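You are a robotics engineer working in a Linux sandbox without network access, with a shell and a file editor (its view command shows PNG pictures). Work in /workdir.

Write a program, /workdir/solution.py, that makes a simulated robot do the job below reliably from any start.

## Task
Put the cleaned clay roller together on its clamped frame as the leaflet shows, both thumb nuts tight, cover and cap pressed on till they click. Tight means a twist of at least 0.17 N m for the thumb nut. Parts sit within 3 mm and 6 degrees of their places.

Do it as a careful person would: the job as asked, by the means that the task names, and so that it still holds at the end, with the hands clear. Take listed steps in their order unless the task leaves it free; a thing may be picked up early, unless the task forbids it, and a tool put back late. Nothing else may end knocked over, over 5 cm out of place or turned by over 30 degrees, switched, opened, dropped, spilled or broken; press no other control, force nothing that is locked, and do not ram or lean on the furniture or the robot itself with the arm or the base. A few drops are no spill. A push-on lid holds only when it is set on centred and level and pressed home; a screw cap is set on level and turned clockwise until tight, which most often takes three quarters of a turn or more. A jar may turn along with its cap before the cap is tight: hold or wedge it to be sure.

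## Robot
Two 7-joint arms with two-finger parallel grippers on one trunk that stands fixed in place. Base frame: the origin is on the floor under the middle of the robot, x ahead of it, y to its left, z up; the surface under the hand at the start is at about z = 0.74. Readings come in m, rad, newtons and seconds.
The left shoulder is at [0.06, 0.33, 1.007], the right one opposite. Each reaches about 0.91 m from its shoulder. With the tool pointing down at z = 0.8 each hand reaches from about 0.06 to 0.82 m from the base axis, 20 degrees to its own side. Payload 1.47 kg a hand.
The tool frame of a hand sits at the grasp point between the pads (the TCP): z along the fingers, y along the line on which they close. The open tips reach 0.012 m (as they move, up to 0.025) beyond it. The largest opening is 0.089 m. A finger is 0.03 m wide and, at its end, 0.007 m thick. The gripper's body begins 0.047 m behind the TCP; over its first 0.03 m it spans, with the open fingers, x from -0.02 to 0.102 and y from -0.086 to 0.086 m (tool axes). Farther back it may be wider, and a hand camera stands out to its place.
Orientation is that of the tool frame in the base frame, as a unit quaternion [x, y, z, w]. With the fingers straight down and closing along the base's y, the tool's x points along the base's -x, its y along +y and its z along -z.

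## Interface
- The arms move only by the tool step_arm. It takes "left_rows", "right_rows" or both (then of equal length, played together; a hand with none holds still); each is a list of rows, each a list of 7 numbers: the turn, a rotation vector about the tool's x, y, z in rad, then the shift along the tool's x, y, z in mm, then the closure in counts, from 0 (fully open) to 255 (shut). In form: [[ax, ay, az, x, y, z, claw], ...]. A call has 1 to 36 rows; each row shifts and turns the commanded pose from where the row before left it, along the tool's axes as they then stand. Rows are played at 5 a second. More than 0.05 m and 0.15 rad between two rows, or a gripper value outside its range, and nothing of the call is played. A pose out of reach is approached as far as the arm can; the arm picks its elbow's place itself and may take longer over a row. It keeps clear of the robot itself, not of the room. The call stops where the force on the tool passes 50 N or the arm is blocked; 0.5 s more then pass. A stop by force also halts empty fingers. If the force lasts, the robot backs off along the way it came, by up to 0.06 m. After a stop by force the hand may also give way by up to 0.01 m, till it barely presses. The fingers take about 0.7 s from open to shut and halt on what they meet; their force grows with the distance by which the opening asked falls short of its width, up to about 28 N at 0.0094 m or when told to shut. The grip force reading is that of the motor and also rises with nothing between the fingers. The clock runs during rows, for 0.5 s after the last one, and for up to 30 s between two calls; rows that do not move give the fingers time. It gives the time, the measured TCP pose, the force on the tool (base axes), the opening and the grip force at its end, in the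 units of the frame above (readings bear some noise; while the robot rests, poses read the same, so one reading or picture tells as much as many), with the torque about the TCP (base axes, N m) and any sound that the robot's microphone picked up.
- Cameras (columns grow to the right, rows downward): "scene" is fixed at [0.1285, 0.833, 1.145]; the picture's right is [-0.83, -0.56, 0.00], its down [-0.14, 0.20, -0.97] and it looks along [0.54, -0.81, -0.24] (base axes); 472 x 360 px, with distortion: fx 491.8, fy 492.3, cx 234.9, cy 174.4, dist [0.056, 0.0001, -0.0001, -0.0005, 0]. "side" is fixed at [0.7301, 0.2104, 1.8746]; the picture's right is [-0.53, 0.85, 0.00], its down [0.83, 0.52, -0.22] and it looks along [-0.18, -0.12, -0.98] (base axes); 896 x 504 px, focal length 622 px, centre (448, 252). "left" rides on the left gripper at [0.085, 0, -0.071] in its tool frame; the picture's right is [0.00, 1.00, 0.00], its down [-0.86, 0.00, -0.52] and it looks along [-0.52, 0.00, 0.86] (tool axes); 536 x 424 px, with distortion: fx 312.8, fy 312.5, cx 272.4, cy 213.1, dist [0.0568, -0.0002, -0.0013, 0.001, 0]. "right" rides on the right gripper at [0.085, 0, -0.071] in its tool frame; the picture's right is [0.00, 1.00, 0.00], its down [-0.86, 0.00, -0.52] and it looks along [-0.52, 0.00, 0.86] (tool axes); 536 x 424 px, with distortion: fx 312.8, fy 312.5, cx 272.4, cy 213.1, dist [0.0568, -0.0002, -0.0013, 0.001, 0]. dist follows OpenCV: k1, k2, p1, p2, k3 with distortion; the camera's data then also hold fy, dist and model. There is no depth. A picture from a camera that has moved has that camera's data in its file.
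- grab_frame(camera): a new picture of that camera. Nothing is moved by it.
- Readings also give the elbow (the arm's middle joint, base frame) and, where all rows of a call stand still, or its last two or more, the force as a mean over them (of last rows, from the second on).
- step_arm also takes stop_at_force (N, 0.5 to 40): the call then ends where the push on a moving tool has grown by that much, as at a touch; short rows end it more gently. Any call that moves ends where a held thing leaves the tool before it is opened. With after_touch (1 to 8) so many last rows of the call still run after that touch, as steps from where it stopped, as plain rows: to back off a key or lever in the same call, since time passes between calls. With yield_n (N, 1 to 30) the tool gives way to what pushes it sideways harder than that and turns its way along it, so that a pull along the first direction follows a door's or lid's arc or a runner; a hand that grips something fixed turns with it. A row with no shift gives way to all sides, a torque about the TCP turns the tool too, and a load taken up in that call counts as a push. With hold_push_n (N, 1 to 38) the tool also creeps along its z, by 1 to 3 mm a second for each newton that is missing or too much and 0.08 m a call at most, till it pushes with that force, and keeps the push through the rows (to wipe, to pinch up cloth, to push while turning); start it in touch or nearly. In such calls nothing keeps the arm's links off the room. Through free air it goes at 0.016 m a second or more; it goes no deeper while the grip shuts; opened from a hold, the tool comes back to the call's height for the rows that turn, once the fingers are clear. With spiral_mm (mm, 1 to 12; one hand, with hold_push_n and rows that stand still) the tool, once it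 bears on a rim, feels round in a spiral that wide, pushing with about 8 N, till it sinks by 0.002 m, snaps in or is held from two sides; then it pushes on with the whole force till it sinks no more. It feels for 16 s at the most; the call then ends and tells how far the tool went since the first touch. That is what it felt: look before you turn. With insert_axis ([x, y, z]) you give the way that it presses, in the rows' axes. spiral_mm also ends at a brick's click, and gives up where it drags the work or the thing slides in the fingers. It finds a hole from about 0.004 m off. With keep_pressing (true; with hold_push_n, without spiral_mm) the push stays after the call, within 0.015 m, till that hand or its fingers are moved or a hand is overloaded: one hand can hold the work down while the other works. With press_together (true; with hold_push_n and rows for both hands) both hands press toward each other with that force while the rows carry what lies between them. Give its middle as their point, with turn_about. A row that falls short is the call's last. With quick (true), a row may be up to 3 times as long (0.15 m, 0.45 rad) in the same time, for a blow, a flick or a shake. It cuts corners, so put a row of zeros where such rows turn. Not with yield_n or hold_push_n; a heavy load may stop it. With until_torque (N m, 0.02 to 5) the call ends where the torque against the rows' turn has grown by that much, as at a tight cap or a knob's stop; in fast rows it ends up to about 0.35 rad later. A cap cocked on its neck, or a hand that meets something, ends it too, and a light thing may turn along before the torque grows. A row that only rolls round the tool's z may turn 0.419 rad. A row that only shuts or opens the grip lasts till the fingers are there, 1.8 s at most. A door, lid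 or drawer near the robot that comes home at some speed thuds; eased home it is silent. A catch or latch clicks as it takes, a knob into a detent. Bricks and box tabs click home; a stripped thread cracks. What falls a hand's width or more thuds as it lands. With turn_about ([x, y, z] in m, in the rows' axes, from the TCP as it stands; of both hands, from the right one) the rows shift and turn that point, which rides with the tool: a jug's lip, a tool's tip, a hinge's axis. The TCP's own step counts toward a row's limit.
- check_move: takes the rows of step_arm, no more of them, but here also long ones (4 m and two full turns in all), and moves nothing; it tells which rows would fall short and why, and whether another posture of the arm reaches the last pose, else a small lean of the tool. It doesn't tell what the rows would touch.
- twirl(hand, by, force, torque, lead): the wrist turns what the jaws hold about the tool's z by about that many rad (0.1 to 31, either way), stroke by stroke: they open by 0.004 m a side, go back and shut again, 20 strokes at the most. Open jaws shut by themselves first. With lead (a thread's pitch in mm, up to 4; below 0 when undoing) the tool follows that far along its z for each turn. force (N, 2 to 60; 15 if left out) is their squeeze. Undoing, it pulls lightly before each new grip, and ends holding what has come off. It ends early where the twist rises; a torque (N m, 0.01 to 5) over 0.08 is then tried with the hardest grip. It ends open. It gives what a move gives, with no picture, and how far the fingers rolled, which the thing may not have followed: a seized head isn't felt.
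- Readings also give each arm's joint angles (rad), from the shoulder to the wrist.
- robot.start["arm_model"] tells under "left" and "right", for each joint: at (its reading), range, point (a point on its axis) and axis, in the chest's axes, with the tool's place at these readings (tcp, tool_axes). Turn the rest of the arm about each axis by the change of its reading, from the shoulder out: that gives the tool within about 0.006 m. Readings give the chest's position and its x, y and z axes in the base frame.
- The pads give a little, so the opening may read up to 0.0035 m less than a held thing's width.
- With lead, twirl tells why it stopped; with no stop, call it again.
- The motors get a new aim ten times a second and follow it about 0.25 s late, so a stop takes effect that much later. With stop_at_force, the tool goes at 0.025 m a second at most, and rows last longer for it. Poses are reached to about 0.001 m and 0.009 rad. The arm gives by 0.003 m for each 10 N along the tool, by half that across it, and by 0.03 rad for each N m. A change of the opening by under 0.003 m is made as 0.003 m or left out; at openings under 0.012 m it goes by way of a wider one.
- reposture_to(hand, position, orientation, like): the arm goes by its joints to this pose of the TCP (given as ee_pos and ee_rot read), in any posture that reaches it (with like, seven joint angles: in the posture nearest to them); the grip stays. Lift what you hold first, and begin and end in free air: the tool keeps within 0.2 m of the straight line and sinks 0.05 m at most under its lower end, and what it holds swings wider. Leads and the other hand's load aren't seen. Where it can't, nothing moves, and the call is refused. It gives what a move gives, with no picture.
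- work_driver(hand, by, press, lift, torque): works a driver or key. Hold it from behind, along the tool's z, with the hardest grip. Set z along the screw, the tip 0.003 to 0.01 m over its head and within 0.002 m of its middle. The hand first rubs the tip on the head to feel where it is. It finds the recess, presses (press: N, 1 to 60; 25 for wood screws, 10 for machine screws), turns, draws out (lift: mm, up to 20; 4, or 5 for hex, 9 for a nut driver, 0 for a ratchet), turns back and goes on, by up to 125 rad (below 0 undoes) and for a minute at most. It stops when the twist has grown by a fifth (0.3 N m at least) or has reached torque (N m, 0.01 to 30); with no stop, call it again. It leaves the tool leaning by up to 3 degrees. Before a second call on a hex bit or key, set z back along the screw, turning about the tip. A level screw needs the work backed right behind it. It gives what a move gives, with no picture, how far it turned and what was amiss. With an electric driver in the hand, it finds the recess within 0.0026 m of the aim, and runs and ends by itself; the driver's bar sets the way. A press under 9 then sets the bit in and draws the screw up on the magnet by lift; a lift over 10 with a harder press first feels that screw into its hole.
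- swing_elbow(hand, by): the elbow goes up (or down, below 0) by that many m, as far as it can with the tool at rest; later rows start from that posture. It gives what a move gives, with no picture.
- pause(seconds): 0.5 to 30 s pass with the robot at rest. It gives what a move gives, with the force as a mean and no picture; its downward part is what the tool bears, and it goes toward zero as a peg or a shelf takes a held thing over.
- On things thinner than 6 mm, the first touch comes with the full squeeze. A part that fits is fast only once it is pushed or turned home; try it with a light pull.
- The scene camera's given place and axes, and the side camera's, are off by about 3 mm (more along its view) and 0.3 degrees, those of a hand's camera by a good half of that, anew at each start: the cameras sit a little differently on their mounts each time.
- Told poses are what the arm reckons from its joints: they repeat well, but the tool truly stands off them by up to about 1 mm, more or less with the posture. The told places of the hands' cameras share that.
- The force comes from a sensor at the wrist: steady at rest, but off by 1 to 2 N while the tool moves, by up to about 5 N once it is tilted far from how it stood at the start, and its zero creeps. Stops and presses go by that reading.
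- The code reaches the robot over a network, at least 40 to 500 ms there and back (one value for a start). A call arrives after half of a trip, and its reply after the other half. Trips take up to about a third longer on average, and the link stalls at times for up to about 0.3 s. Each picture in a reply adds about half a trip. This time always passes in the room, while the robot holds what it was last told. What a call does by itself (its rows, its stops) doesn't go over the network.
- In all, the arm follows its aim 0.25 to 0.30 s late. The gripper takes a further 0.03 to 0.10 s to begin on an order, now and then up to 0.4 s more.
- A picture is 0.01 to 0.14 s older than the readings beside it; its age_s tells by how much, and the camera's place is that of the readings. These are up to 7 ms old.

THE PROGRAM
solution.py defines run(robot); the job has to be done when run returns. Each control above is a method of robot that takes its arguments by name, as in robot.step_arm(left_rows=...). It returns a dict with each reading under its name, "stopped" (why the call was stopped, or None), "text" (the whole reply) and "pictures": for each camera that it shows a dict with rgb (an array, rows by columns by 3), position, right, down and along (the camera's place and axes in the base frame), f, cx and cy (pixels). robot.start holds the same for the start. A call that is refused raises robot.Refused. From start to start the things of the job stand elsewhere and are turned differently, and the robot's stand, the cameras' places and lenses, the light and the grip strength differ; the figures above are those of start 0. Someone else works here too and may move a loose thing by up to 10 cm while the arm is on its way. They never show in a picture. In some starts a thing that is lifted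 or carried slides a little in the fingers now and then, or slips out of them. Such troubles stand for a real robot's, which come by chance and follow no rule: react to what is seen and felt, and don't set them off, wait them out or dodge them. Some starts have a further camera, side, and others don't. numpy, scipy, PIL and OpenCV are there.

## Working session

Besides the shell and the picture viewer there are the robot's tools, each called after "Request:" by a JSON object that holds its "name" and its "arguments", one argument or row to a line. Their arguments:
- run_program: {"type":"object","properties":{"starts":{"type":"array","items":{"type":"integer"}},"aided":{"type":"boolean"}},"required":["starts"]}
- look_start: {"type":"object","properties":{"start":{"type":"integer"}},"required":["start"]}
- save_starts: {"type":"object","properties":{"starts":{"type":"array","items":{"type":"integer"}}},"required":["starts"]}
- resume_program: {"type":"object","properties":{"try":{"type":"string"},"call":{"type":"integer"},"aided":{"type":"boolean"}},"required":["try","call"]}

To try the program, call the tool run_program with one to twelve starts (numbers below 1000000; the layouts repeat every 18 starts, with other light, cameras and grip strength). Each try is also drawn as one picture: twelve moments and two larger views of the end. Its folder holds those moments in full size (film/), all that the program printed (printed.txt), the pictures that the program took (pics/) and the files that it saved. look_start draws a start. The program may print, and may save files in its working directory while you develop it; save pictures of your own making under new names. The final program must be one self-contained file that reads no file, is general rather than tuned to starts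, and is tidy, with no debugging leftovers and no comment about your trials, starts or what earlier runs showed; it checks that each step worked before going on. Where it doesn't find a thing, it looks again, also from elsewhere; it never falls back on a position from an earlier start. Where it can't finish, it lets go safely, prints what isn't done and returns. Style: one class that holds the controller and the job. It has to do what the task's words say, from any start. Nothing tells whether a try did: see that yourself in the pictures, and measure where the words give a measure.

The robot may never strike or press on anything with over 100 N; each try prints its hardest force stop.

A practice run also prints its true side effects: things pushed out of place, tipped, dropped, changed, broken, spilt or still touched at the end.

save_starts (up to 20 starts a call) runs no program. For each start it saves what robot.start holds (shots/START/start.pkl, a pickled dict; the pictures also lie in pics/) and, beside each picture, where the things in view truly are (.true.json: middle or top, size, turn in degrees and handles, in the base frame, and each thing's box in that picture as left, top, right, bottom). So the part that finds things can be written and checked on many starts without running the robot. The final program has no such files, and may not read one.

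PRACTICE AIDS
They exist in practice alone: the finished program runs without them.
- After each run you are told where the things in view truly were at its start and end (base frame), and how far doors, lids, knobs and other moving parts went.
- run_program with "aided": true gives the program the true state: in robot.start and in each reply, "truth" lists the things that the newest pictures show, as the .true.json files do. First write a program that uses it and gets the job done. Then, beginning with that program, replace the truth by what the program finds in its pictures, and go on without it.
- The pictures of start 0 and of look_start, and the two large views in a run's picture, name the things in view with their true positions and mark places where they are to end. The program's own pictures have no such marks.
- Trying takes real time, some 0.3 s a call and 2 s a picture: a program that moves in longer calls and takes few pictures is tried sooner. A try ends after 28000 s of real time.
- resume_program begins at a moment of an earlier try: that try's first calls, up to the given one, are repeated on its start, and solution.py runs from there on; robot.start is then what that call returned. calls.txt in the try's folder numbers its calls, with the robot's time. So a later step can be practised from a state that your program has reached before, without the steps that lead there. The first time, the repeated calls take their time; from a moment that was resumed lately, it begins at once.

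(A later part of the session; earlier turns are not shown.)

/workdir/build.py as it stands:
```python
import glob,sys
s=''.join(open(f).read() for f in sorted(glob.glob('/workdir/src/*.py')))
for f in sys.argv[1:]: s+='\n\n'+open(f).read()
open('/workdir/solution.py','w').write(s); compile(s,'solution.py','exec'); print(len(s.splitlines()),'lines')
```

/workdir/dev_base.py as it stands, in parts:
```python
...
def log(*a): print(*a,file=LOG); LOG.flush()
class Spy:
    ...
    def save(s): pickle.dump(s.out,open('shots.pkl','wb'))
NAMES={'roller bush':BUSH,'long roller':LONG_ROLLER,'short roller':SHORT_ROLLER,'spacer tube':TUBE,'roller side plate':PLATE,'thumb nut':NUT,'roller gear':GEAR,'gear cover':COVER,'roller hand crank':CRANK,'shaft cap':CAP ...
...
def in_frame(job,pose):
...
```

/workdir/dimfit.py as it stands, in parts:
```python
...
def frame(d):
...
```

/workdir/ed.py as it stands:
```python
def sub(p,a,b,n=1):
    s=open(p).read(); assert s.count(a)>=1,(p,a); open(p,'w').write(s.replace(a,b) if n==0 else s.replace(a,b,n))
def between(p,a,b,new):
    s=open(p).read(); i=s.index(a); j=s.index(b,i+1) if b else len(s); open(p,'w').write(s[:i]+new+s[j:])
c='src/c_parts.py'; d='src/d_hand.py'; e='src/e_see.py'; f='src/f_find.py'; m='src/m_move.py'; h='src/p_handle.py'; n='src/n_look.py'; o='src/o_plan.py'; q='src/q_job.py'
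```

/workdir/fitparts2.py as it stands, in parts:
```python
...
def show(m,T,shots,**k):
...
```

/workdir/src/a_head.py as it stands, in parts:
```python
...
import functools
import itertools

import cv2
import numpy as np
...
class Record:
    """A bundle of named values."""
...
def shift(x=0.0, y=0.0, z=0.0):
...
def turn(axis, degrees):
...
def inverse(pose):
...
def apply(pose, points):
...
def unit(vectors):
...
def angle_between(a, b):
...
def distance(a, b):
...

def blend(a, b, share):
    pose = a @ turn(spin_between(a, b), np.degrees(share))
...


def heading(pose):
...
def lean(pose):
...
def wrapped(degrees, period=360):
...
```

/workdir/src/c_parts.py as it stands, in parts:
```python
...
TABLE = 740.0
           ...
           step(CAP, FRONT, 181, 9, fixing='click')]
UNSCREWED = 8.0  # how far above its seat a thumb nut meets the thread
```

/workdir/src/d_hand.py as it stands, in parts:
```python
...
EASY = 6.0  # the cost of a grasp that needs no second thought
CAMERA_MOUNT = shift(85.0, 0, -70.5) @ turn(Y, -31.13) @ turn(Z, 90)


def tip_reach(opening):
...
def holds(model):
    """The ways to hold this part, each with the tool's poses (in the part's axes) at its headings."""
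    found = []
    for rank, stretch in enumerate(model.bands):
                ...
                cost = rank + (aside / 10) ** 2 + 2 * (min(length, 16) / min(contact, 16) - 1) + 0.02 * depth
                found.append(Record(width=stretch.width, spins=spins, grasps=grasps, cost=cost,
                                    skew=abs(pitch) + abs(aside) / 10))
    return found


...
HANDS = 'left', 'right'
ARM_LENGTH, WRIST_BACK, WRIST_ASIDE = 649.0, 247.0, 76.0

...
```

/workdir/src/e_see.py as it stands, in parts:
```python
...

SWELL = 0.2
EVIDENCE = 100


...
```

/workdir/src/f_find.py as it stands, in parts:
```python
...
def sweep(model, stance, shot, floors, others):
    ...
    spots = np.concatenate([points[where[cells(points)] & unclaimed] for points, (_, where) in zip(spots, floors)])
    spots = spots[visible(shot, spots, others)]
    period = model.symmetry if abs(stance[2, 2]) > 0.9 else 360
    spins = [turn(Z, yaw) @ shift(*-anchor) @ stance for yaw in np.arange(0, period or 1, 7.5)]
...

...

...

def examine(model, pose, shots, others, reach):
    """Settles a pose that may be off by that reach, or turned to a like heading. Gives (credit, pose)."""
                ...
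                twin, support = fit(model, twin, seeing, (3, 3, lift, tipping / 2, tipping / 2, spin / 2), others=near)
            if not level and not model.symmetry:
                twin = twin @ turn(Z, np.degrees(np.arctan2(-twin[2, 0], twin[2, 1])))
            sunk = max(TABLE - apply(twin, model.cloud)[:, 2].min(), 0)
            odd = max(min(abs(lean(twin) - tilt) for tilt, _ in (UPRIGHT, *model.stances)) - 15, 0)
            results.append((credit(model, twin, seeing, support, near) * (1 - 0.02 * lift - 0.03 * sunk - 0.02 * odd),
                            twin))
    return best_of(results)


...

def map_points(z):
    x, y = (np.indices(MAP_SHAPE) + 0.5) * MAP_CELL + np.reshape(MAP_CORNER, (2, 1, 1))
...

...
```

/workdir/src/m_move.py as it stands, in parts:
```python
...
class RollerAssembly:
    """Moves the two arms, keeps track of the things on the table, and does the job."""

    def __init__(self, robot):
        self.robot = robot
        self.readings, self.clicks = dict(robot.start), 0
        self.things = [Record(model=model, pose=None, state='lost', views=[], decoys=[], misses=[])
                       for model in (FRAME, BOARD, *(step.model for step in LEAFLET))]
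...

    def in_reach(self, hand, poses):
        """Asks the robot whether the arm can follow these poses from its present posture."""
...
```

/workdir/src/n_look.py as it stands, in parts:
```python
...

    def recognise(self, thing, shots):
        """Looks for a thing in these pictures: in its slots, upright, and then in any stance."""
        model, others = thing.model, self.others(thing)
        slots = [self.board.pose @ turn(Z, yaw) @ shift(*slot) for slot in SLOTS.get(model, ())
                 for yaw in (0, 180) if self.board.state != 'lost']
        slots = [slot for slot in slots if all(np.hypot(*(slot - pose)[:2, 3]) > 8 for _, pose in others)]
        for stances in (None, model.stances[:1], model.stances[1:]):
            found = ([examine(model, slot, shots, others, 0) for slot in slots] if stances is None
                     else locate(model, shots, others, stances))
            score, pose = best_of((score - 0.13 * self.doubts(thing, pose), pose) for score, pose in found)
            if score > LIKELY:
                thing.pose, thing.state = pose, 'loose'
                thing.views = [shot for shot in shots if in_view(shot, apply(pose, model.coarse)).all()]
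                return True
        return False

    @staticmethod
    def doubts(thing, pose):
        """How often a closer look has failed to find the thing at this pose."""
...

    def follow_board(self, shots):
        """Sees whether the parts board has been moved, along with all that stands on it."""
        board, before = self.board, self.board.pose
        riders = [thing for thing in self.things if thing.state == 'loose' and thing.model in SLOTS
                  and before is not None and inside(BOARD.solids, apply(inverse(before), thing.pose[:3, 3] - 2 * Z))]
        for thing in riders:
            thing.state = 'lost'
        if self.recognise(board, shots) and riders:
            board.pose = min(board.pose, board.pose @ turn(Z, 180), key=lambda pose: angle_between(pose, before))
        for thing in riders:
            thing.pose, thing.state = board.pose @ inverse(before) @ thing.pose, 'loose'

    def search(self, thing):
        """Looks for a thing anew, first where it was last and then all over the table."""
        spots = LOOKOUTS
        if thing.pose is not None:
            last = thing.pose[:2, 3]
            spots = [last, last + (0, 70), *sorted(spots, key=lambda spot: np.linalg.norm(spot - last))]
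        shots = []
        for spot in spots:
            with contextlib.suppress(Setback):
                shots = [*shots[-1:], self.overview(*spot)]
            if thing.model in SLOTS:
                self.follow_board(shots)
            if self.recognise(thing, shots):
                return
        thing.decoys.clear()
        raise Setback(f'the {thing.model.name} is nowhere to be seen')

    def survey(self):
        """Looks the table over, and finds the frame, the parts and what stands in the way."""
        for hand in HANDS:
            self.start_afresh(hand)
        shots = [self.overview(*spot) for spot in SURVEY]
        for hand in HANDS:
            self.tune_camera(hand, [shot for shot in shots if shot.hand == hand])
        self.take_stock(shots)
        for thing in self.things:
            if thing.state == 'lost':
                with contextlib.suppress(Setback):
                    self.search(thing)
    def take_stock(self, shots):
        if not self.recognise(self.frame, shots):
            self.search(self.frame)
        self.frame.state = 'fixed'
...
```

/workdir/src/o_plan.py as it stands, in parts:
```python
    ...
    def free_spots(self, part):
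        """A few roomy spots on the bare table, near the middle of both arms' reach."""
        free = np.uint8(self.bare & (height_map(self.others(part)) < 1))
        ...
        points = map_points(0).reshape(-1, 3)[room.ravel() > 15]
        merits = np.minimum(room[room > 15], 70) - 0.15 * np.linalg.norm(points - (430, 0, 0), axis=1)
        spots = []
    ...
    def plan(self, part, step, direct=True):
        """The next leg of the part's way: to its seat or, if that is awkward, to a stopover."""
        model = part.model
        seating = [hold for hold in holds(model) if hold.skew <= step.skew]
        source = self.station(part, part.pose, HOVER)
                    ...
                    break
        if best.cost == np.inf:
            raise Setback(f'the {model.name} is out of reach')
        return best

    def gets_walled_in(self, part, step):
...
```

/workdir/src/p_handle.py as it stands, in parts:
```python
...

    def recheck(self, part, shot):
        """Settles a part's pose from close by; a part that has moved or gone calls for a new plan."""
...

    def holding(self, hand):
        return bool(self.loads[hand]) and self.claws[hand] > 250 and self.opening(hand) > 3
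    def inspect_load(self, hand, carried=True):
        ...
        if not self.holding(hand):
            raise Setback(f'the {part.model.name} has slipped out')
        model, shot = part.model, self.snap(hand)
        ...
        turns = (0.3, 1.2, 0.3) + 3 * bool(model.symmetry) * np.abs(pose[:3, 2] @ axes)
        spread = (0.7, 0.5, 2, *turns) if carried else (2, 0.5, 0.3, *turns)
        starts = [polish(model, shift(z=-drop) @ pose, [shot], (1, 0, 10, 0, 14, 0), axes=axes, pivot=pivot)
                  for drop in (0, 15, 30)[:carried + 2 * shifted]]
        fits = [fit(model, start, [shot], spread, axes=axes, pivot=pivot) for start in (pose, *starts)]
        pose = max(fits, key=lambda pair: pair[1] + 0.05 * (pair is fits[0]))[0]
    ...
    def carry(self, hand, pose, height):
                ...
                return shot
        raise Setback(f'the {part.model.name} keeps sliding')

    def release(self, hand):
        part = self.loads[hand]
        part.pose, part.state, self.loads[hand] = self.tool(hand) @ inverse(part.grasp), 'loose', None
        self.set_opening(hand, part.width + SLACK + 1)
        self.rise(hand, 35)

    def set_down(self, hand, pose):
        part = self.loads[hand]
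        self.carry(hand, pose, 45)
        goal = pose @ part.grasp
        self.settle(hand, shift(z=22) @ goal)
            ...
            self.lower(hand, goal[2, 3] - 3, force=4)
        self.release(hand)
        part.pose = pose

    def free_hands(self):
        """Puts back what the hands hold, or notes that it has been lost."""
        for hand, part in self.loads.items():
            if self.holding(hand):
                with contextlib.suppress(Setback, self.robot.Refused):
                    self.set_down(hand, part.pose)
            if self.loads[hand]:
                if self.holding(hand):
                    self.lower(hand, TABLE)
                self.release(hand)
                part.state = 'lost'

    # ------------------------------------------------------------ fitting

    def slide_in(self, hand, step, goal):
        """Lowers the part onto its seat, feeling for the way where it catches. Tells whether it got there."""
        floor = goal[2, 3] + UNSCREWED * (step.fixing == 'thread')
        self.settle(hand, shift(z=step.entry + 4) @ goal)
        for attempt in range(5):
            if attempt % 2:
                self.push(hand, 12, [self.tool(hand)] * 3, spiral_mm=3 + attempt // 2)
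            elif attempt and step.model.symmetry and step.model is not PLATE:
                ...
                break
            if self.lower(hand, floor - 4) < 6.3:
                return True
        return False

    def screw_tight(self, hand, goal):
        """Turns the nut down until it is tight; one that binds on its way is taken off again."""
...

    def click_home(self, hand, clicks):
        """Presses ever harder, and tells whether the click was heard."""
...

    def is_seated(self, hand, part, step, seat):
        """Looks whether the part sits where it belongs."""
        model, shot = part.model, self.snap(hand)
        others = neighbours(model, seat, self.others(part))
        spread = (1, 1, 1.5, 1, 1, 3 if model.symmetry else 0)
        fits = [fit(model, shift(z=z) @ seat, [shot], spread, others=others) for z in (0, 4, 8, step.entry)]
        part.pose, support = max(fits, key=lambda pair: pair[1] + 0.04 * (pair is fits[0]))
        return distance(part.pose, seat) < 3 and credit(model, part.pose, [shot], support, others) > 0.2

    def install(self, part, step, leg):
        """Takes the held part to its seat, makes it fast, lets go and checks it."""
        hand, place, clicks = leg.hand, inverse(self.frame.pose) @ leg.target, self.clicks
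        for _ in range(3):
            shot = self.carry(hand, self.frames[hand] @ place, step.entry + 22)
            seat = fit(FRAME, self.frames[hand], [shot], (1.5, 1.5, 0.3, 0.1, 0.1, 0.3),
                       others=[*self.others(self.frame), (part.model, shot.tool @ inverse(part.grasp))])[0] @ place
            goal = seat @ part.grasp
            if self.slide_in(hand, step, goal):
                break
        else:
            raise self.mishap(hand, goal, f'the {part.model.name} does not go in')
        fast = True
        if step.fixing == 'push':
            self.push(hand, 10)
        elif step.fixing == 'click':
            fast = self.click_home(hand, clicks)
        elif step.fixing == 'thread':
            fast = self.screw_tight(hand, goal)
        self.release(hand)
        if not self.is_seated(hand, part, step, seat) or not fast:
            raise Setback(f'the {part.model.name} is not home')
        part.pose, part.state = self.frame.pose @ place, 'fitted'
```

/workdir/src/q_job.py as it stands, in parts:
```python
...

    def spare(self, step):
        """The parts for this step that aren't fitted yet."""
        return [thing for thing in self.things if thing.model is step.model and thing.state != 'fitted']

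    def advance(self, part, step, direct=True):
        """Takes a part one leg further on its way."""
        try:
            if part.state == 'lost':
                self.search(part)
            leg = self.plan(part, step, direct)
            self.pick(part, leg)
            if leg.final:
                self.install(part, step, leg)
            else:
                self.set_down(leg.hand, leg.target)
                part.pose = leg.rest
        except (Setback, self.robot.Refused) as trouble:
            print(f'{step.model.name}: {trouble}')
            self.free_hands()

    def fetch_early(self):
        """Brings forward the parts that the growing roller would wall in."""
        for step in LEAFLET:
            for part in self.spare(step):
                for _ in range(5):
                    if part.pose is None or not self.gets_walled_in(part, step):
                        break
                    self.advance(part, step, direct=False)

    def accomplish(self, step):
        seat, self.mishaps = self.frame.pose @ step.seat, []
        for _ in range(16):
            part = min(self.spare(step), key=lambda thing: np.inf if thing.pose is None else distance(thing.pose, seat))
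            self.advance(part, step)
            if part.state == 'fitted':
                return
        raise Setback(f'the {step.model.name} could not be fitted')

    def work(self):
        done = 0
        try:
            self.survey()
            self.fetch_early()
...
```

```bash
cd /workdir && cp -r src src_bak016 && cat > /tmp/e1.py <<'EOF'
from ed import *
a='src/a_head.py'
sub(a,"import itertools\n","import itertools\nimport re\n")
sub(a,'''def blend(''','''def apart(model, a, b):
    """How far the model's centre moves from one pose to the other."""
    return np.linalg.norm(apply(a, model.centre) - apply(b, model.centre))


def blend(''')
# ---- holds
sub(d,'''                found.append(Record(width=stretch.width, spins=spins, grasps=grasps, cost=cost,
                                    skew=abs(pitch) + abs(aside) / 10))''',
'''                skew = abs(pitch) + abs(aside) / 10 if abs(stretch.at[0]) < 10 else 180
                found.append(Record(width=stretch.width, spins=spins, grasps=grasps, cost=cost, skew=skew))''')
sub(d,'''    """The ways to hold this part, each with the tool's poses (in the part's axes) at its headings."""''',
'''    """The ways to hold this part, each with the tool's poses (in the part's axes) at its headings.
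    A hold far from the part's axis counts as wholly skew, since a push would tip the part."""''')
sub(d,'''turn(Y, -31.13) @ turn(Z, 90)
''','''turn(Y, -31.13) @ turn(Z, 90)
SIGHT = unit((-0.29, 0, 0.957))  # a line of sight, in tool axes, that passes well clear of the fingers
''')
sub(e,'''SWELL = 0.2
EVIDENCE = 100
''','''SWELL = 0.2  # how much larger or smaller than its model a part may look
EVIDENCE = 100  # how many independent measurements the edge points of one fit are worth
''')
# ---- finding
sub(f,'''    spots = spots[visible(shot, spots, others)]
''','''    spots = spots[visible(shot, spots, others) & (np.linalg.norm(spots - shot.pose[:3, 3], axis=1) < 800)]
''')
sub(f,'''def examine(''','''def squared(model, pose):
    """A round part that lies on its side is rolled until its x axis is level."""
    if model.symmetry or abs(pose[2, 2]) > 0.97:
        return pose
    return pose @ turn(Z, np.degrees(np.arctan2(-pose[2, 0], pose[2, 1])))


def sunk(model, pose):
    return max(TABLE - apply(pose, model.cloud)[:, 2].min(), 0)


def examine(''')
between(f,"            if not level and not model.symmetry:\n","    return best_of(results)",
'''            odd = max(min(abs(lean(twin) - tilt) for tilt, _ in (UPRIGHT, *model.stances)) - 15, 0)
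            trust = 1 - 0.02 * lift - 0.03 * sunk(model, twin) - 0.02 * odd
            results.append((trust * credit(model, twin, seeing, support, near), squared(model, twin)))
''')
sub(f,'''def map_points(''','''def weigh(model, pose, shots, others):
    """The mean credit of a pose in these pictures, each counting by how much of the model it shows."""
    shares = [visible(shot, apply(pose, model.coarse), others).mean() + 0.01 for shot in shots]
    fits = [fit(model, pose, [shot], [0.4] * 6, (2, 1.5), others=others) for shot in shots]
    credits = [credit(model, near, [shot], support, others) for shot, (near, support) in zip(shots, fits)]
    return np.average(credits, weights=shares) * (1 - 0.03 * sunk(model, pose))


def make_out(model, guesses, shots, others):
    """The likeliest (credit, pose) of a part in close pictures, whether it rests in a stance or lies aslant."""
    found = locate(model, shots, others, model.stances) + [examine(model, pose, shots, others, 5) for pose in guesses]
    swing, scored = min(700 / model.radius, 35), []
    for _, pose in distinct(model, found, 4):
        near = neighbours(model, pose, others)
        scored.append((weigh(model, pose, shots, near), pose))
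        for scale in (1, 0.35):
            pose = polish(model, pose, shots, scale * np.array([5, 5, 8, swing, swing, swing]), near)
        pose = squared(model, fit(model, pose, shots, (2, 2, 2, 5, 5, 5), others=near)[0])
        scored.append((0.9 * weigh(model, pose, shots, near), pose))
    return best_of(scored)


def at_seat(model, pose, seat):
    error = inverse(seat) @ pose
    return (np.linalg.norm(np.maximum(error[:3, 3], (-np.inf, -np.inf, 0))) < 3 and lean(error) < 6
            and (model.symmetry != 360 or abs(heading(error)) < 6))


def map_points(''')
# ---- class
sub(m,'''    """Moves the two arms, keeps track of the things on the table, and does the job."""
''','''    """Moves the two arms, keeps track of the things on the table, and does the job.

    A thing is 'lost' until a picture shows it, and then 'seen'. After a surprise it is 'doubtful' until
    a look from several sides makes its pose 'certain'. Then it is 'held', and in the end 'fixed'."""
''')
sub(m,"state='lost', views=[], decoys=[], misses=[])","state='lost', seats=[], decoys=[], fast=False, hunts=0)")
sub(m,'''    def in_reach(''','''    def ready_fingers(self, hand, opening):
        """Sets the opening of the empty hand, after rising as far as it takes to have room for that."""
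        tool, cloud = self.tool(hand), self.obstacles(detail='coarse')
        lift = next((z for z in range(0, 200, 15) if hand_room(shift(z=z) @ tool, opening, cloud, 3) is not None), 0)
        if lift:
            self.rise(hand, lift)
        self.set_opening(hand, opening)

    def in_reach(''')
# ---- looking
between(n,"    def recognise(","    @staticmethod",'''    def recognise(self, thing, shots):
        """Looks for a thing in these pictures: in its slots, upright, and then in any stance.
        Gives the best (credit, pose), which is taken for the thing if it is likely."""
        model, others = thing.model, self.others(thing)
        slots = [self.board.pose @ turn(Z, yaw) @ shift(*slot) for slot in SLOTS.get(model, ())
                 for yaw in (0, 180) if self.board.state != 'lost']
        slots = [slot for slot in slots if all(np.hypot(*(slot - pose)[:2, 3]) > 8 for _, pose in others)]
        best = 0.0, None
        for stances in (None, model.stances[:1], model.stances[1:]):
            found = ([examine(model, slot, shots, others, 0) for slot in slots + thing.seats] if stances is None
                     else locate(model, shots, others, stances))
            best = best_of([best, *((score - 0.13 * self.doubts(thing, pose), pose) for score, pose in found)])
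            if best[0] > LIKELY:
                thing.pose, thing.state = best[1], 'seen'
                break
        return best

''')
between(n,"    def follow_board(","    def survey(",'''    def follow_board(self, shots):
        """Sees whether the parts board has been moved, along with all that stands on it."""
        board, before = self.board, self.board.pose
        riders = {index: thing.state for index, thing in enumerate(self.things)
                  if thing.model in SLOTS and thing.state not in ('held', 'lost') and before is not None
                  and inside(BOARD.solids, apply(inverse(before), thing.pose[:3, 3] - 2 * Z))}
        for index in riders:
            self.things[index].state = 'lost'
        if self.recognise(board, shots)[0] > LIKELY and riders:
            board.pose = min(board.pose, board.pose @ turn(Z, 180), key=lambda pose: angle_between(pose, before))
        for index, state in riders.items():
            thing = self.things[index]
            thing.pose, thing.state = board.pose @ inverse(before) @ thing.pose, state

    def viewpoints(self, hand, thing):
        """The poses of the tool from which a thing can be seen closely, each with its line of sight and its merit."""
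        model, cloud = thing.model, self.obstacles(detail='coarse')
        others = neighbours(model, thing.pose, self.others(thing))
        points = apply(thing.pose, thinned(model.coarse, model.radius / 2))
        for yaw, pitch, farther in itertools.product(range(0, 360, 30), (0, 20, 35, -50), (1, 1.5)):
            sight = apply(downward(yaw, pitch), SIGHT)
            eye = apply(thing.pose, model.centre) - farther * (115 + 1.5 * model.radius) * sight
            tool = shift(*eye) @ downward(yaw, pitch) @ shift(*-CAMERA_MOUNT[:3, 3])
            cost = strain(self.shoulders[hand], tool)
            if cost < np.inf and self.passable(hand, tool, cloud):
                hidden = np.mean(np.any([hidden_by(*other, eye, points) for other in others], 0))
                merit = 1.3 - hidden - 0.1 * cost - 0.4 * farther + 0.1 * sight[2] ** 2
                yield Record(hand=hand, tool=tool, sight=sight, merit=merit)

    def look_around(self, thing):
        """Close pictures of a thing from three sides, by the hand that gets the better views."""
        views = max((list(self.viewpoints(hand, thing)) for hand in HANDS),
                    key=lambda views: sum(max(view.merit, 0.01) ** 2 for view in views))
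        shots = []
        for _ in range(min(len(views), 6)):
            view = max(views, key=lambda view: view.merit)
            views.remove(view)
            for other in views:
                other.merit -= np.exp(-np.sum((other.sight - view.sight) ** 2) / 0.3)
            with contextlib.suppress(Setback):
                self.travel(view.hand, view.tool)
                shots.append(self.snap(view.hand))
            if len(shots) == 3:
                break
        return shots or [self.overview(*thing.pose[:2, 3])]

    def scrutinise(self, part):
        """Makes certain how a part lies, by a close look from several sides."""
        model = part.model
        if model in SLOTS and np.hypot(*(part.pose - self.board.pose)[:2, 3]) < 150 and self.board.state != 'lost':
            self.follow_board([self.overview(*part.pose[:2, 3])])
        upended = part.pose @ shift(*model.centre) @ turn(X, 180) @ shift(*-model.centre)
        guesses = [part.pose, *part.seats] + [upended] * (INVERTED in model.stances)
        score, pose = make_out(model, guesses, self.look_around(part), self.others(part))
        if score < DOUBTFUL:
            part.state = 'lost'
            part.decoys.append(apply(part.pose, model.centre))
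            raise Setback('a closer look does not show it')
        part.pose, part.state = pose, 'certain' if apart(model, pose, part.pose) < 30 + model.radius else 'doubtful'

    def vantages(self, thing):
        """Sets of pictures: of where a thing was last, then of all the table, and into the frame's corners."""
        spots = LOOKOUTS
        if thing.pose is not None:
            last = thing.pose[:2, 3]
            spots = [last, last + (0, 70), *sorted(spots, key=lambda spot: np.linalg.norm(spot - last))]
        shots = []
        for count, spot in enumerate(spots):
            with contextlib.suppress(Setback):
                shots = [*shots[-1:], self.overview(*spot)]
                yield shots
                if count == 3 and thing.seats:
                    yield self.look_around(self.frame)

    def search(self, thing):
        """Looks for a thing anew. If no picture shows it clearly, a part is taken to be where it is likeliest."""
        best = 0.0, None
        for shots in self.vantages(thing):
            if thing.model in SLOTS:
                self.follow_board(shots)
            best = best_of([best, self.recognise(thing, shots)])
            if best[0] > LIKELY:
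                break
        else:
            thing.hunts += 1
            if best[0] < DOUBTFUL / 2 or not thing.model.bands:
                thing.decoys.clear()
                raise Setback(f'the {thing.model.name} is nowhere to be seen')
        thing.pose, thing.state = best[1], 'doubtful' if thing.model.bands else 'seen'

''')
sub(n,"        if not self.recognise(self.frame, shots):\n","        if self.recognise(self.frame, shots)[0] <= LIKELY:\n")
# ---- planning
sub(o,'''        if best.cost == np.inf:
            raise Setback(f'the {model.name} is out of reach')
        return best
''','''        return best if best.cost < np.inf else None

    def fingertip(self, part, spot, ways):
        """The best hand and pose to set the shut fingers on that spot of a part, and the best of the
        (cost, shift) ways to move them from there."""
        cloud, options = self.obstacles(part), []
        cloud = cloud[np.linalg.norm(cloud[:, :2] - spot[:2], axis=1) < 330]
        for yaw, pitch in itertools.product(range(0, 360, 15), (0, 20, -20, 40, -40)):
            tool = shift(*spot) @ downward(yaw, pitch) @ shift(-11 * np.sign(pitch), 0, -tip_reach(0))
            for cost, way in ways:
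                tools = [shift(*share * way) @ tool for share in (0, 0.5, 1)]
                gaps = [hand_room(pose, 0, cloud, 1.5) for pose in tools]
                if all(gap is not None for gap in gaps):
                    cost += abs(pitch) / 20 + np.sum(4 / np.min(gaps, 0))
                    options += [(cost + max(strain(shoulder, pose) for pose in (*tools, shift(z=30) @ tool)),
                                 hand, tool, way)
                                for hand, shoulder in self.shoulders.items() if arm_room(shoulder, tool, cloud) > 15]
        cost, *best = min(options, key=lambda option: option[0], default=[np.inf])
        if cost == np.inf:
            raise Setback('it is out of reach')
        return best

    def ways_out(self, part):
        """A few (cost, shift) ways to slide a part to where it has more room."""
        points = apply(part.pose, part.model.coarse)
        cloud = self.obstacles(part, detail='coarse')
        cloud = cropped(cloud, points.min(0) + (-110, -110, 4), points.max(0) + 110)
        ways = []
        for way in 35 * np.c_[ring(12), np.zeros(12)]:
            gaps = [np.linalg.norm(points[:, None, :2] + share * way[:2] - cloud[:, :2], axis=2).min(initial=70)
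                    for share in (0, 0.3, 0.6, 1)]
            inward = unit((MIDDLE - points.mean(0)) * (1, 1, 0)) @ way
            ways.append((2 * max(min(gaps[0], 6) - min(gaps), 0) - gaps[-1] / 5 - inward / 35, way))
        return sorted(ways, key=lambda pair: pair[0])[:3]
''')
sub(o,'''a stopover."""
        model = part.model
''','''a stopover. None if it can't be held."""
        model = part.model
''')
sub(o,"points - (430, 0, 0)","points - MIDDLE")
sub(d,"ARM_LENGTH, WRIST_BACK","MIDDLE = np.array([430.0, 0, 0])  # of both arms' reach\nARM_LENGTH, WRIST_BACK")
sub(o,"near the middle of both arms' reach.","near the middle.")
# ---- handling
between(h,"    def recheck(","    def holding(",'''    def recheck(self, part, shots):
        """Settles a part's pose from close by; a part that has moved or gone calls for a new plan."""
        model, others, expected, certain = part.model, self.others(part), part.pose, part.state == 'certain'
        if certain:
            pose, support = fit(model, expected, shots, (1, 1, 0.3, 0.5, 0.5, 0.5), others=others)
            score = credit(model, pose, shots, support, others)
        else:
            score, pose = examine(model, expected, shots, others, 5 if len(shots) == 1 else 0)
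        rivals = [(merit, place) for merit, place in (locate(model, shots[-1:], others, model.stances) if score < SURE else ())
                  if merit > max(score + 0.15, LIKELY) and apart(model, place, expected) > 12 * certain]
        if rivals or score < DOUBTFUL and not certain:
            part.pose, part.state = best_of(rivals)[1] if rivals else expected, 'doubtful'
            raise Setback('it is not where it was seen')
        if score > DOUBTFUL:
            part.pose = pose
        if apart(model, part.pose, expected) > 8 or angle_between(part.pose, expected) > 14:
            raise Setback('it lies otherwise than planned')

    def pick(self, part, leg):
        hand, model = leg.hand, part.model
        self.ready_fingers(hand, leg.width + SLACK)
        goal = part.pose @ leg.grasp
        hover = max(HOVER, apply(part.pose, model.cloud)[:, 2].max() + 40 - goal[2, 3])
        self.travel(hand, shift(z=hover) @ goal, then=[goal])
        shots = [self.snap(hand)]
        self.recheck(part, shots)
        self.glide(hand, shift(z=25) @ part.pose @ leg.grasp, stride=10, stop_at_force=7)
        shots.append(self.snap(hand))
        self.recheck(part, shots)
        goal, part.state, part.fast = part.pose @ leg.grasp, 'doubtful', False
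        self.settle(hand, shift(z=22) @ goal)
        if self.lower(hand, goal[2, 3]) > 2:
            raise self.mishap(hand, goal, 'the fingers met something beside it')
        self.settle(hand, goal, 0.6)
        offset = apply(inverse(self.tool(hand)), goal[:3, 3]) * (1, 0, 1)
        self.set_opening(hand, 0)
        if not -4 < self.opening(hand) - leg.width < 2:
            self.set_opening(hand, leg.width + SLACK)
            raise self.mishap(hand, goal, 'the fingers missed it')
        part.grasp, part.width, part.state = leg.grasp @ shift(*-offset), self.opening(hand), 'held'
        self.loads[hand] = part
        self.inspect_load(hand, carried=False)
        self.rise(hand, 40)

''')
sub(h,"raise Setback(f'the {part.model.name} has slipped out')","raise Setback('it has slipped out')")
sub(h,"raise Setback(f'the {part.model.name} keeps sliding')","raise Setback('it keeps sliding')")
sub(h,"(0.7, 0.5, 2, *turns) if carried else (2, 0.5, 0.3, *turns)","(0.3, 0.3, 1.5, *turns) if carried else (1.5, 0.5, 0.3, *turns)")
sub(h,'''        fits = [fit(model, start, [shot], spread, axes''','''        if model is GEAR:
            starts += [pose @ turn(Z, yaw) for yaw in (-14, -7, 7, 14)]
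        fits = [fit(model, start, [shot], spread, axes''')
between(h,"    def release(","    def set_down(",'''    def release(self, hand):
        """Opens the fingers clear of the part's widest place near them, and draws back."""
        part, tool = self.loads[hand], self.tool(hand)
        near = cropped(apply(inverse(part.grasp), part.model.cloud), (-16, -25, -60), (16, 25, tip_reach(part.width) + 3))
        least, wide = part.width + SLACK + 1, 2 * np.abs(near[:, 1]).max(initial=0) + 7
        self.set_opening(hand, wide if wide > least and hand_room(tool, wide, self.obstacles(), 1) is not None else least)
        part.pose, part.state, self.loads[hand] = tool @ inverse(part.grasp), 'doubtful', None
        self.rise(hand, 35)

''')
sub(h,'''        self.release(hand)
        part.pose = pose
''','''        self.release(hand)
        part.pose = pose

    def touch(self, part, spot, ways=((0, np.zeros(3)),)):
        """Sets the shut fingers on that spot of a part. Gives the hand, and the best of these ways to go on."""
        hand, tool, way = self.fingertip(part, spot, ways)
        self.ready_fingers(hand, 0)
        self.travel(hand, shift(z=35) @ tool, then=[tool, shift(*way) @ tool])
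        self.settle(hand, shift(z=12) @ tool)
        if not 1 < self.lower(hand, tool[2, 3] - 9, force=4) < 15:
            raise Setback('the fingers did not come down on it')
        return hand, way

    def drag_out(self, part):
        """Slides a low part that can't be held where it lies toward the open, under the fingertips."""
        points, part.state = apply(part.pose, part.model.cloud), 'doubtful'
        if np.ptp(points[:, 2]) > 45:
            raise Setback('it is out of reach')
        top = points[points[:, 2] > points[:, 2].max() - 1.5]
        hand, way = self.touch(part, top.mean(0), self.ways_out(part))
        self.glide(hand, shift(*way) @ self.tool(hand), stride=5, stop_at_force=12)
        self.rise(hand, 35)
        part.pose = shift(*0.7 * way) @ part.pose
''')
sub(h,'''            if self.lower(hand, floor - 4) < 6.3:
                return True
''','''            left = self.lower(hand, floor - 8)
            if left < 10.3:
                return left > 3
''')
between(h,"    def screw_tight(","    def click_home(",'''    def screw_tight(self, hand):
        """Turns the nut down until it is tight; one that binds on its way is taken off again."""
        self.push(hand, 6)
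        rolled = 0.0
        for _ in range(6):
            text = self.call('twirl', hand=hand, by=31, force=20, torque=0.24, lead=1.25)['text']
            rolled += float(re.search(r'rolled: (\\S+)', text)[1])
            if 'torque asked for' in text:
                break
        else:
            return False
        if rolled < THREAD_TURNS:
            for _ in range(int(rolled / 15) + 2):
                self.call('twirl', hand=hand, by=-31, force=40, torque=0.6, lead=-1.25)
                if self.opening(hand) < self.loads[hand].width + 3:
                    self.inspect_load(hand)
                    raise Setback('it binds on the thread')
        return rolled >= THREAD_TURNS

''')
sub(c,"meets the thread\n","meets the thread\nTHREAD_TURNS = 25.0  # a thumb nut that gets tight in fewer radians is not down on the plate\n")
between(h,"    def is_seated(","    def install(",'''    def is_seated(self, hand, part, step, seat):
        """Looks whether the part sits where it belongs."""
        model, shot = part.model, self.snap(hand)
        others = neighbours(model, seat, self.others(part))
        spread = (1, 1, 0.7, 1, 1, 3 if model.symmetry else 0)
        fits = [fit(model, shift(z=z) @ seat, [shot], spread, others=others) for z in (0, 4, 8, step.entry)]
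        part.pose, support = max(fits, key=lambda pair: pair[1] + 0.06 * (pair is fits[0]))
        return at_seat(model, part.pose, seat) and credit(model, part.pose, [shot], support, others) > 0.2

''')
between(h,"    def install(",None,'''    def install(self, part, step, leg):
        """Takes the held part to its seat, makes it fast, lets go and checks it."""
        hand, place, clicks = leg.hand, inverse(self.frame.pose) @ leg.target, self.clicks
        for _ in range(3):
            shot = self.carry(hand, self.frames[hand] @ place, step.entry + 22)
            seat = fit(FRAME, self.frames[hand], [shot], (1, 1, 0.3, 0.1, 0.1, 0.15),
                       others=[*self.others(self.frame), (part.model, shot.tool @ inverse(part.grasp))])[0] @ place
            if self.slide_in(hand, step, seat @ part.grasp):
                break
        else:
            raise self.mishap(hand, seat @ part.grasp, 'it does not go in')
        if step.fixing == 'push':
            self.push(hand, 10)
        part.fast = (self.click_home(hand, clicks) if step.fixing == 'click'
                     else self.screw_tight(hand) if step.fixing == 'thread' else True)
        self.release(hand)
        seated = self.is_seated(hand, part, step, seat)
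        if step.fixing == 'click' and not part.fast and distance(part.pose, seat) < 6:
            spot = apply(part.pose, (0, 4 * (part.model is COVER), part.model.high[2]))
            part.fast = self.click_home(self.touch(part, spot)[0], clicks)
        if not part.fast or not seated and step.fixing not in ('click', 'thread'):
            raise Setback('it does not seem to be home')
        part.pose, part.state = self.frame.pose @ place, 'fixed'
''')
between(q,"    def spare(","    def fetch_early(",'''    def spare(self, step):
        """The parts for this step that aren't fitted yet."""
        return [thing for thing in self.things if thing.model is step.model and thing.state != 'fixed']

    def take_on(self, part, step, direct):
        """Does what comes next for a part: finds it, looks closer, frees it, or takes it one leg further."""
        if part.state == 'lost':
            self.search(part)
        if part.state == 'doubtful':
            self.scrutinise(part)
            if direct and (part.fast or not step.fixing) and at_seat(part.model, part.pose, part.seats[0]):
                part.state = 'fixed'
            return
        leg = self.plan(part, step, direct)
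        if leg:
            self.pick(part, leg)
            if leg.final:
                self.install(part, step, leg)
            else:
                self.set_down(leg.hand, leg.target)
                if angle_between(leg.target, leg.rest) < 10:
                    part.state = 'seen'
                part.pose = leg.rest
        elif part.state == 'certain':
            self.drag_out(part)
        else:
            part.state = 'doubtful'

    def advance(self, part, step, direct=True):
        try:
            self.take_on(part, step, direct)
        except (Setback, self.robot.Refused) as trouble:
            print(f'The {step.model.name} needs another try: {trouble}.')
            self.free_hands()

''')
between(q,"    def accomplish(","    def work(",'''    def accomplish(self, step):
        seat, self.mishaps = self.frame.pose @ step.seat, []
        part = min(self.spare(step), key=lambda thing: np.inf if thing.pose is None else distance(thing.pose, seat))
        part.seats = [seat]
        for _ in range(40):
            self.advance(part, step)
            if part.state == 'fixed':
                return
            if part.hunts > 2 and part.state == 'lost':
                break
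        raise Setback(f'the {step.model.name} could not be fitted')

''')
EOF
PYTHONPATH=. python3 /tmp/e1.py && python3 build.py && grep -n "'loose'\|'fitted'\|views\b\|misses" src/*.py; cat dev.py t_stock.py
```

```text
1817 lines
src/f_find.py:167:    views = []
src/f_find.py:173:            views.append((shot, gradients(shot.rgb, grain), grain, apply(pose, points[picked]),
src/f_find.py:183:        for shot, view, grain, points, directions, skin in views:
src/f_find.py:188:    return nudged(pose, basis @ best[0], centre) if views else pose
src/n_look.py:91:        """Close pictures of a thing from three sides, by the hand that gets the better views."""
src/n_look.py:92:        views = max((list(self.viewpoints(hand, thing)) for hand in HANDS),
src/n_look.py:93:                    key=lambda views: sum(max(view.merit, 0.01) ** 2 for view in views))
src/n_look.py:95:        for _ in range(min(len(views), 6)):
src/n_look.py:96:            view = max(views, key=lambda view: view.merit)
src/n_look.py:97:            views.remove(view)
src/n_look.py:98:            for other in views:
import glob,pickle,os
_here=os.path.dirname(os.path.abspath(__file__))
exec(''.join(open(f).read() for f in sorted(glob.glob(_here+'/src/*.py'))))
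from PIL import Image, ImageDraw
from geo import tile
def told_cam(p):
    T=shift(*np.array(p['position'])*1000); T[:3,:3]=Rotation.from_matrix(np.array([p['right'],p['down'],p['along']]).T).as_matrix(); return T
def told_tool(st,h):
    T=shift(*np.array(st[h+'_ee_pos'])*1000); T[:3,:3]=Rotation.from_quat(st[h+'_ee_rot']).as_matrix(); return T
def loadshots(run,mounts=None):
    out=[]; P=pickle.load(open(f'{_here}/runs/{run}/shots.pkl','rb')); bias={}
    if mounts is None and os.path.exists(f'{_here}/runs/{run}/mounts.pkl'): mounts=pickle.load(open(f'{_here}/runs/{run}/mounts.pkl','rb'))
    for h in ('left','right'):
        d=[told_cam(p)[:3,3]-(told_tool(p['st'],h)@CAMERA_MOUNT)[:3,3] for p in P if p['hand']==h]
        if d: bias[h]=np.median(d,0)
    for p in P:
        h=p['hand']; tool=shift(*-bias[h])@told_cam(p)@inverse(CAMERA_MOUNT)
        s=make_shot(p,tool,p['st'][h+'_opening']*1000); s.pose=tool@(mounts[h] if mounts else CAMERA_MOUNT); s.hand=h; s.tag=p['tag']; s.raw=p['rgb']; s.st=p['st']; s.truth=p.get('truth'); out.append(s)
    return out
def overlay(shot,items,size=440,pad=1.15,gamma=0.75,label='',full=False,dots=True):
    pts=[]
    for model,pose in items:
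        p,d,_,o=in_sight(facing_edges,model,pose,shot,[(m,q) for m,q in items if q is not pose]); pts.append((project(shot,apply(pose,p)),o))
    allp=np.concatenate([p for p,_ in pts]) if pts else np.zeros((0,2))
    if full or len(allp)==0: c=np.array([268,212]); half=268
    else: c=(allp.min(0)+allp.max(0))/2; half=max((allp.max(0)-allp.min(0)).max()/2*pad+4,20)
    k=size/(2*half); A=np.array([[k,0,size/2-k*c[0]],[0,k,size/2-k*c[1]]])
    raw=shot.raw if hasattr(shot,'raw') else shot.rgb
    im=cv2.warpAffine((255*(raw/255.)**gamma).astype(np.uint8),A,(size,size),flags=cv2.INTER_CUBIC)
    if dots:
      for p,o in pts:
        for q,oo in zip(p@A[:,:2].T+A[:,2],o): cv2.circle(im,(int(q[0]*16),int(q[1]*16)),12,(0,255,0) if oo else (0,160,255),-1,cv2.LINE_AA,4)
    cv2.putText(im,label,(3,12),0,0.42,(255,255,0),1,cv2.LINE_AA)
    return im
NAMES={'roller bush':BUSH,'long roller':LONG_ROLLER,'short roller':SHORT_ROLLER,'spacer tube':TUBE,'roller side plate':PLATE,'thumb nut':NUT,'roller gear':GEAR,'gear cover':COVER,'roller hand crank':CRANK,'shaft cap':CAP,'roller parts board':BOARD}
def load(run):
    f=f'{_here}/runs/{run}/mounts.pkl'; S=loadshots(run)
    if not os.path.exists(f):
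        pickle.dump({h:calibrate([s for s in S[:10] if s.hand==h]) for h in HANDS},open(f,'wb')); S=loadshots(run)
    for h in HANDS:
        mid=map_points(TABLE)[57:200:2,200:400:2].reshape(-1,3)
        sh=np.concatenate([shades_of(sample(s.rgb,project(s,mid[in_view(s,mid)]))) for s in S[:10] if s.hand==h]); g=commonest_shade(sh,np.median(sh,0))
        for s in S:
            if s.hand==h: s.grey=commonest_shade(shades_of(sample(s.rgb,pixel_grid(s,6))),g)
    return S
def tpose(t):
    m=NAMES[t['name']]
    return shift(*np.array(t['centre'])*1000)@turn(Z,t['yaw'])@turn(X,180 if t['tilt']>170 else 0)@shift(*-m.centre)
def truths(s,m): return [t for t in s.truth or [] if NAMES.get(t['name']) is m]
from surveys import *
import sys,time
def stock(L,cache=True):
    S,T=survey(L)
    job=RollerAssembly(Record(start=pickle.load(open(f'/workdir/shots/{L}/start.pkl','rb'))))
    for h in HANDS: job.tune_camera(h,[s for s in S if s.hand==h])
    job.take_stock(S)
    pickle.dump(dict(things=[(t.model.name,t.pose,t.state) for t in job.things],clutter=job.clutter,bare=job.bare,greys=job.greys,mounts=job.mounts),open(f'/workdir/runs/{SURV[L]}/stock.pkl','wb'))
    return job,S,T
def cached(L,shots=False):
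    job=RollerAssembly(Record(start=pickle.load(open(f'/workdir/shots/{L}/start.pkl','rb'))))
    d=pickle.load(open(f'/workdir/runs/{SURV[L]}/stock.pkl','rb')); job.things.append(Record(model=SHEET))
    for t,(n,p,st) in zip(job.things,d.pop('things')): t.pose,t.state=p,st
    vars(job).update(d); job.frames=dict.fromkeys(HANDS,job.frame.pose)
    if not shots: return job
    S,T=survey(L); return job,[job.develop(s.hand,s) for s in S],T
if __name__=='__main__':
  for L in map(int,sys.argv[1:]):
    t0=time.time(); job,S,T=stock(L); dt=time.time()-t0
    items=[(NAMES[t['name']],true_pose(t)) for t in T if t['name'] in NAMES]; out=[]
    for t in job.things:
        m=t.model
        if t.state=='lost': out.append(m.name+':LOST'); continue
        if m is SHEET: out.append(f'leaf {(t.pose[:2,3]-job.frame.pose[:2,3]).round()} {heading(t.pose):.0f}')
        if m in (SHEET,FRAME): continue
        d,P=min([(np.linalg.norm(apply(t.pose,m.centre)-apply(P,m.centre)),P) for mm,P in items if mm is m],key=lambda x:x[0])
        a=abs(wrapped(heading(P)-heading(t.pose),m.symmetry)) if m.symmetry else 0
        sc=examine(m,t.pose,S,job.others(t),0)[0]
        out.append(f'{m.name.split()[0 if "roller" in m.name else -1][:5]}{sc*100:.0f}'+(f'(d{d:.0f})' if d>3 else '')+(f'(a{a:.0f})' if a>4 else '')+(f'(t{lean(t.pose):.0f})' if lean(t.pose)>3 else ''))
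    print(L,*out,len(job.clutter)//3,round(dt),flush=True)
```

```bash
cd /workdir && cat > /tmp/e1.py <<'EOF'
from ed import *
between(n,"        riders = {index","    def viewpoints(",'''        riders = {thing: thing.state for thing in self.things
                  if thing.model in SLOTS and thing.state not in ('held', 'lost') and before is not None
                  and inside(BOARD.solids, apply(inverse(before), thing.pose[:3, 3] - 2 * Z))}
        for thing in riders:
            thing.state = 'lost'
        if self.recognise(board, shots)[0] > LIKELY and riders:
            board.pose = min(board.pose, board.pose @ turn(Z, 180), key=lambda pose: angle_between(pose, before))
        for thing, state in riders.items():
            thing.pose, thing.state = board.pose @ inverse(before) @ thing.pose, state

''')
sub(n,"        if model in SLOTS and np.hypot(*(part.pose - self.board.pose)[:2, 3]) < 150 and self.board.state != 'lost':",
      "        if model in SLOTS and self.board.state != 'lost' and distance(part.pose, self.board.pose) < 150:")
between(h,"        if certain:\n","        if rivals or",'''        if certain:
            pose = fit(model, expected, shots, (1, 1, 0.3, 0.5, 0.5, 0.5), others=others)[0]
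            score = weigh(model, pose, shots[-1:], others)
        else:
            score, pose = examine(model, expected, shots[-1:], others, 5)
            pose = examine(model, pose, shots, others, 0)[1]
        found = locate(model, shots[-1:], others, model.stances) if score < SURE else []
        rivals = [(merit, place) for merit, place in found
                  if merit > max(score + 0.15, LIKELY) and apart(model, place, expected) > 12 * certain]
''')
sub(q,"for _ in range(5):","for _ in range(10):")
EOF
PYTHONPATH=. python3 /tmp/e1.py && cat > dev_log.py <<'EOF'
def _wrap_fn(name,show):
    f=globals()[name]
    def g(*a,**k):
        r=f(*a,**k)
        if _DEPTH[0] and _DEPTH[0][-1] in _SHOW.get(name,()): log('     ',name,show(a,k,r))
        return r
    globals()[name]=g
_DEPTH=[[]]; _SHOW={'examine':('recheck',),'fit':('inspect_load','is_seated','install'),'weigh':('scrutinise','recheck')}
def _rel(a,k,r):
    ax=k.get('axes',np.eye(3)); pv=k.get('pivot'); pv=a[0].centre if pv is None else pv
    d=(apply(r[0],pv)-apply(a[1],pv))@ax; w=np.degrees(Rotation.from_matrix(r[0][:3,:3]@a[1][:3,:3].T).as_rotvec())@ax
    return f'{a[0].name} {r[1]:.2f} d{d} w{w}'
_wrap_fn('examine',lambda a,k,r:f'{r[0]:.2f} {apply(r[1],a[0].centre)} yaw {heading(r[1]):.0f} lean {lean(r[1]):.0f}')
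_wrap_fn('weigh',lambda a,k,r:f'{r:.2f} {apply(a[1],a[0].centre)} yaw {heading(a[1]):.0f} lean {lean(a[1]):.0f}')
_wrap_fn('fit',_rel)
def _truth_of(job,model,pose):
    c=[t for t in job.robot.truth or [] if NAMES.get(t['name']) is model]
    if not c: return 'no truth'
    t=min(c,key=lambda t:np.linalg.norm(np.array(t['centre'])*1000-apply(pose,model.centre)))
    e=apply(pose,model.centre)-np.array(t['centre'])*1000
    return f"ERR {e} yaw {wrapped(heading(pose)-t['yaw'],model.symmetry or 360) if model.symmetry else 0:.1f} lean {lean(pose):.1f} true tilt {t['tilt']} foot {t['foot_top_z'][0]*1000-740:.0f}"
DROPS=globals().get('DROPS',0.0)
class Dev(RollerAssembly):
    drop_in=None
    def accomplish(self,step):
        rng=self.rng=np.random.default_rng([LEAFLET.index(step),int(abs(self.robot.start['right_ee_pos'][1])*1e4),int(self.robot.start['pictures']['left']['f']*100)])
        self.drop_in=bool(rng.random()<DROPS*(0.5 if step.model in (LONG_ROLLER,SHORT_ROLLER,TUBE,PLATE) else 1))
        super().accomplish(step)
    def play(self,hand,poses,**options):
        if self.drop_in and self.loads[hand] and _DEPTH[0][-1]=='carry' and len(poses)>8 and not options:
            self.drop_in=False; k=int(self.rng.integers(1,min(len(poses)-3,32)))
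            rows=rows_along([self.tool(hand),*poses[:k+3]],255)
            for r in rows[k:]: r[6]=int(max((OPEN-self.loads[hand].width-16)/0.35,0))
            log('  INJECT drop at',poses[k][:3,3]); reply=dict(self.call('step_arm',**{hand+'_rows':rows})); self.call('pause',seconds=0.6); self.set_opening(hand,0)
            reply['stopped']='dropped'; return reply
        return super().play(hand,poses,**options)
def _wrap(name,before=None,after=None):
    f=getattr(Dev,name)
    def g(self,*a,**k):
        _DEPTH[0].append(name); t0=time.time()
        if before: before(self,*a,**k)
        try: r=f(self,*a,**k)
        except Setback as e: log('  !!',name,e); raise
        finally: _DEPTH[0].pop()
        if after: after(self,r,time.time()-t0,*a,**k)
        return r
    setattr(Dev,name,g)
def _state(s):
    return dict(things=[(t.model.name,t.pose,t.state) for t in s.things],clutter=s.clutter,bare=s.bare,greys=dict(s.greys),mounts=dict(s.mounts),frames=dict(s.frames))
_STATES=[]
def _tag(s,part,step,direct=True):
    s.robot.tag=step.model.name; log('=====',LEAFLET.index(step),step.model.name,part.state,'t',s.readings['clock'],'adv',len(_STATES),time.strftime('%H:%M'))
    d=_state(s); d.update(part=s.things.index(part),step=LEAFLET.index(step),shot=len(s.robot.out),bare=None if _STATES else s.bare); _STATES.append(d)
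_wrap('advance',_tag); _wrap('carry')
_wrap('plan',after=lambda s,r,dt,part,*a,**k:log('  plan',r.hand,f'{r.cost:.1f}','final' if r.final else f'stop {r.target[:3,3]} lean {lean(r.target):.0f}','w',r.width,'tilt',[round(180-lean(q@r.grasp)) for q in (part.pose,r.target)],'yaw',[round(heading(q@r.grasp)) for q in (part.pose,r.target)],f'{dt:.0f}s') if r else log('  !! plan none'))
_wrap('recheck',after=lambda s,r,dt,part,shot:log('  recheck',_truth_of(s,part.model,part.pose)))
_wrap('scrutinise',after=lambda s,r,dt,part:log('  scrutiny',part.model.name,part.state,apply(part.pose,part.model.centre),_truth_of(s,part.model,part.pose),f'{dt:.0f}s'))
def _load(s,r,dt,hand,**k): p=s.loads[hand]; log('  inhand',_truth_of(s,p.model,r.tool@inverse(p.grasp)))
_wrap('inspect_load',after=_load); _wrap('pick'); _wrap('drag_out'); _wrap('screw_tight')
_wrap('touch',after=lambda s,r,dt,*a,**k:log('  touch',r,'tilt',180-lean(s.tool(r[0]))))
_wrap('install'); _wrap('search',after=lambda s,r,dt,t:log('  found',t.model.name,t.pose[:3,3],_truth_of(s,t.model,t.pose),f'{dt:.0f}s'))
_wrap('lower',after=lambda s,r,dt,*a,**k:log(f'  lower left {r:.1f}'))
_wrap('is_seated',after=lambda s,r,dt,hand,part,step,seat:log('  seated',r,(inverse(seat)@part.pose)[:3,3],in_frame(s,part.pose),_truth_of(s,part.model,part.pose)))
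_wrap('survey',after=lambda s,r,dt:log('survey',f'{dt:.0f}s',[(t.model.name,t.state if t.pose is None else t.pose[:3,3].round().tolist()) for t in s.things],len(s.clutter)))
def run(robot):
    job=Dev(Spy(robot))
    try: job.work()
    except Exception: log(traceback.format_exc()); print(traceback.format_exc()[-400:])
    job.robot.save(); pickle.dump(_STATES,open('states.pkl','wb'))
EOF
cat > /tmp/t1.py <<'EOF'
from t_stock import *
import time
for L in (0,3,5,9,12):
    job=cached(L)
    for t in job.things:
        if t.state=='loose': t.state='seen'
    parts=job.things[2:16]
    t0=time.time(); print(L,'views',[(p.model.name[:5],[len(list(job.viewpoints(h,p))) for h in HANDS]) for p in (job.frame,parts[0],parts[7],parts[9],parts[11])],round(time.time()-t0,1))
    p=parts[7]; t0=time.time(); pts=apply(p.pose,p.model.cloud); w=job.ways_out(p); r=job.fingertip(p,pts[pts[:,2]>pts[:,2].max()-1.5].mean(0),w); print('  drag',r[0],round(180-lean(r[1])),r[2].round(),round(time.time()-t0,1))
    for k,(p,s) in enumerate(zip(parts,LEAFLET)):
        p.pose=job.frame.pose@s.seat; p.state='fixed'
        if k in (0,3,5,8,10,13): print('  seat views',p.model.name,[len(list(job.viewpoints(h,p))) for h in HANDS])
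        if s.fixing=='click':
            for v in ((4,6,8) if p.model is COVER else (0,)):
                try: r=job.fingertip(p,apply(p.pose,(0,v,p.model.high[2])),((0,np.zeros(3)),)); print('  ',p.model.name,v,r[0],round(180-lean(r[1])),round(heading(inverse(p.pose)@r[1])),hand_room(r[1],0,job.obstacles(p),0))
                except Setback as e: print('  ',p.model.name,v,e)
EOF
OMP_NUM_THREADS=1 PYTHONPATH=. python3 /tmp/t1.py
```

```text
Traceback (most recent call last):
  File "/tmp/t1.py", line 1, in <module>
    from t_stock import *
  File "/workdir/t_stock.py", line 1, in <module>
    from surveys import *
  File "/workdir/surveys.py", line 1, in <module>
    import dev; globals().update({k:v for k,v in vars(dev).items() if k[:2]!="__"})
    ^^^^^^^^^^
  File "/workdir/dev.py", line 3, in <module>
    exec(''.join(open(f).read() for f in sorted(glob.glob(_here+'/src/*.py'))))
    ~~~~^^^^^^^^^^^^^^^^^^^^^^^^^^^^^^^^^^^^^^^^^^^^^^^^^^^^^^^^^^^^^^^^^^^^^^^
  File "<string>", line 14, in <module>
ModuleNotFoundError: No module named 'cv2'
```

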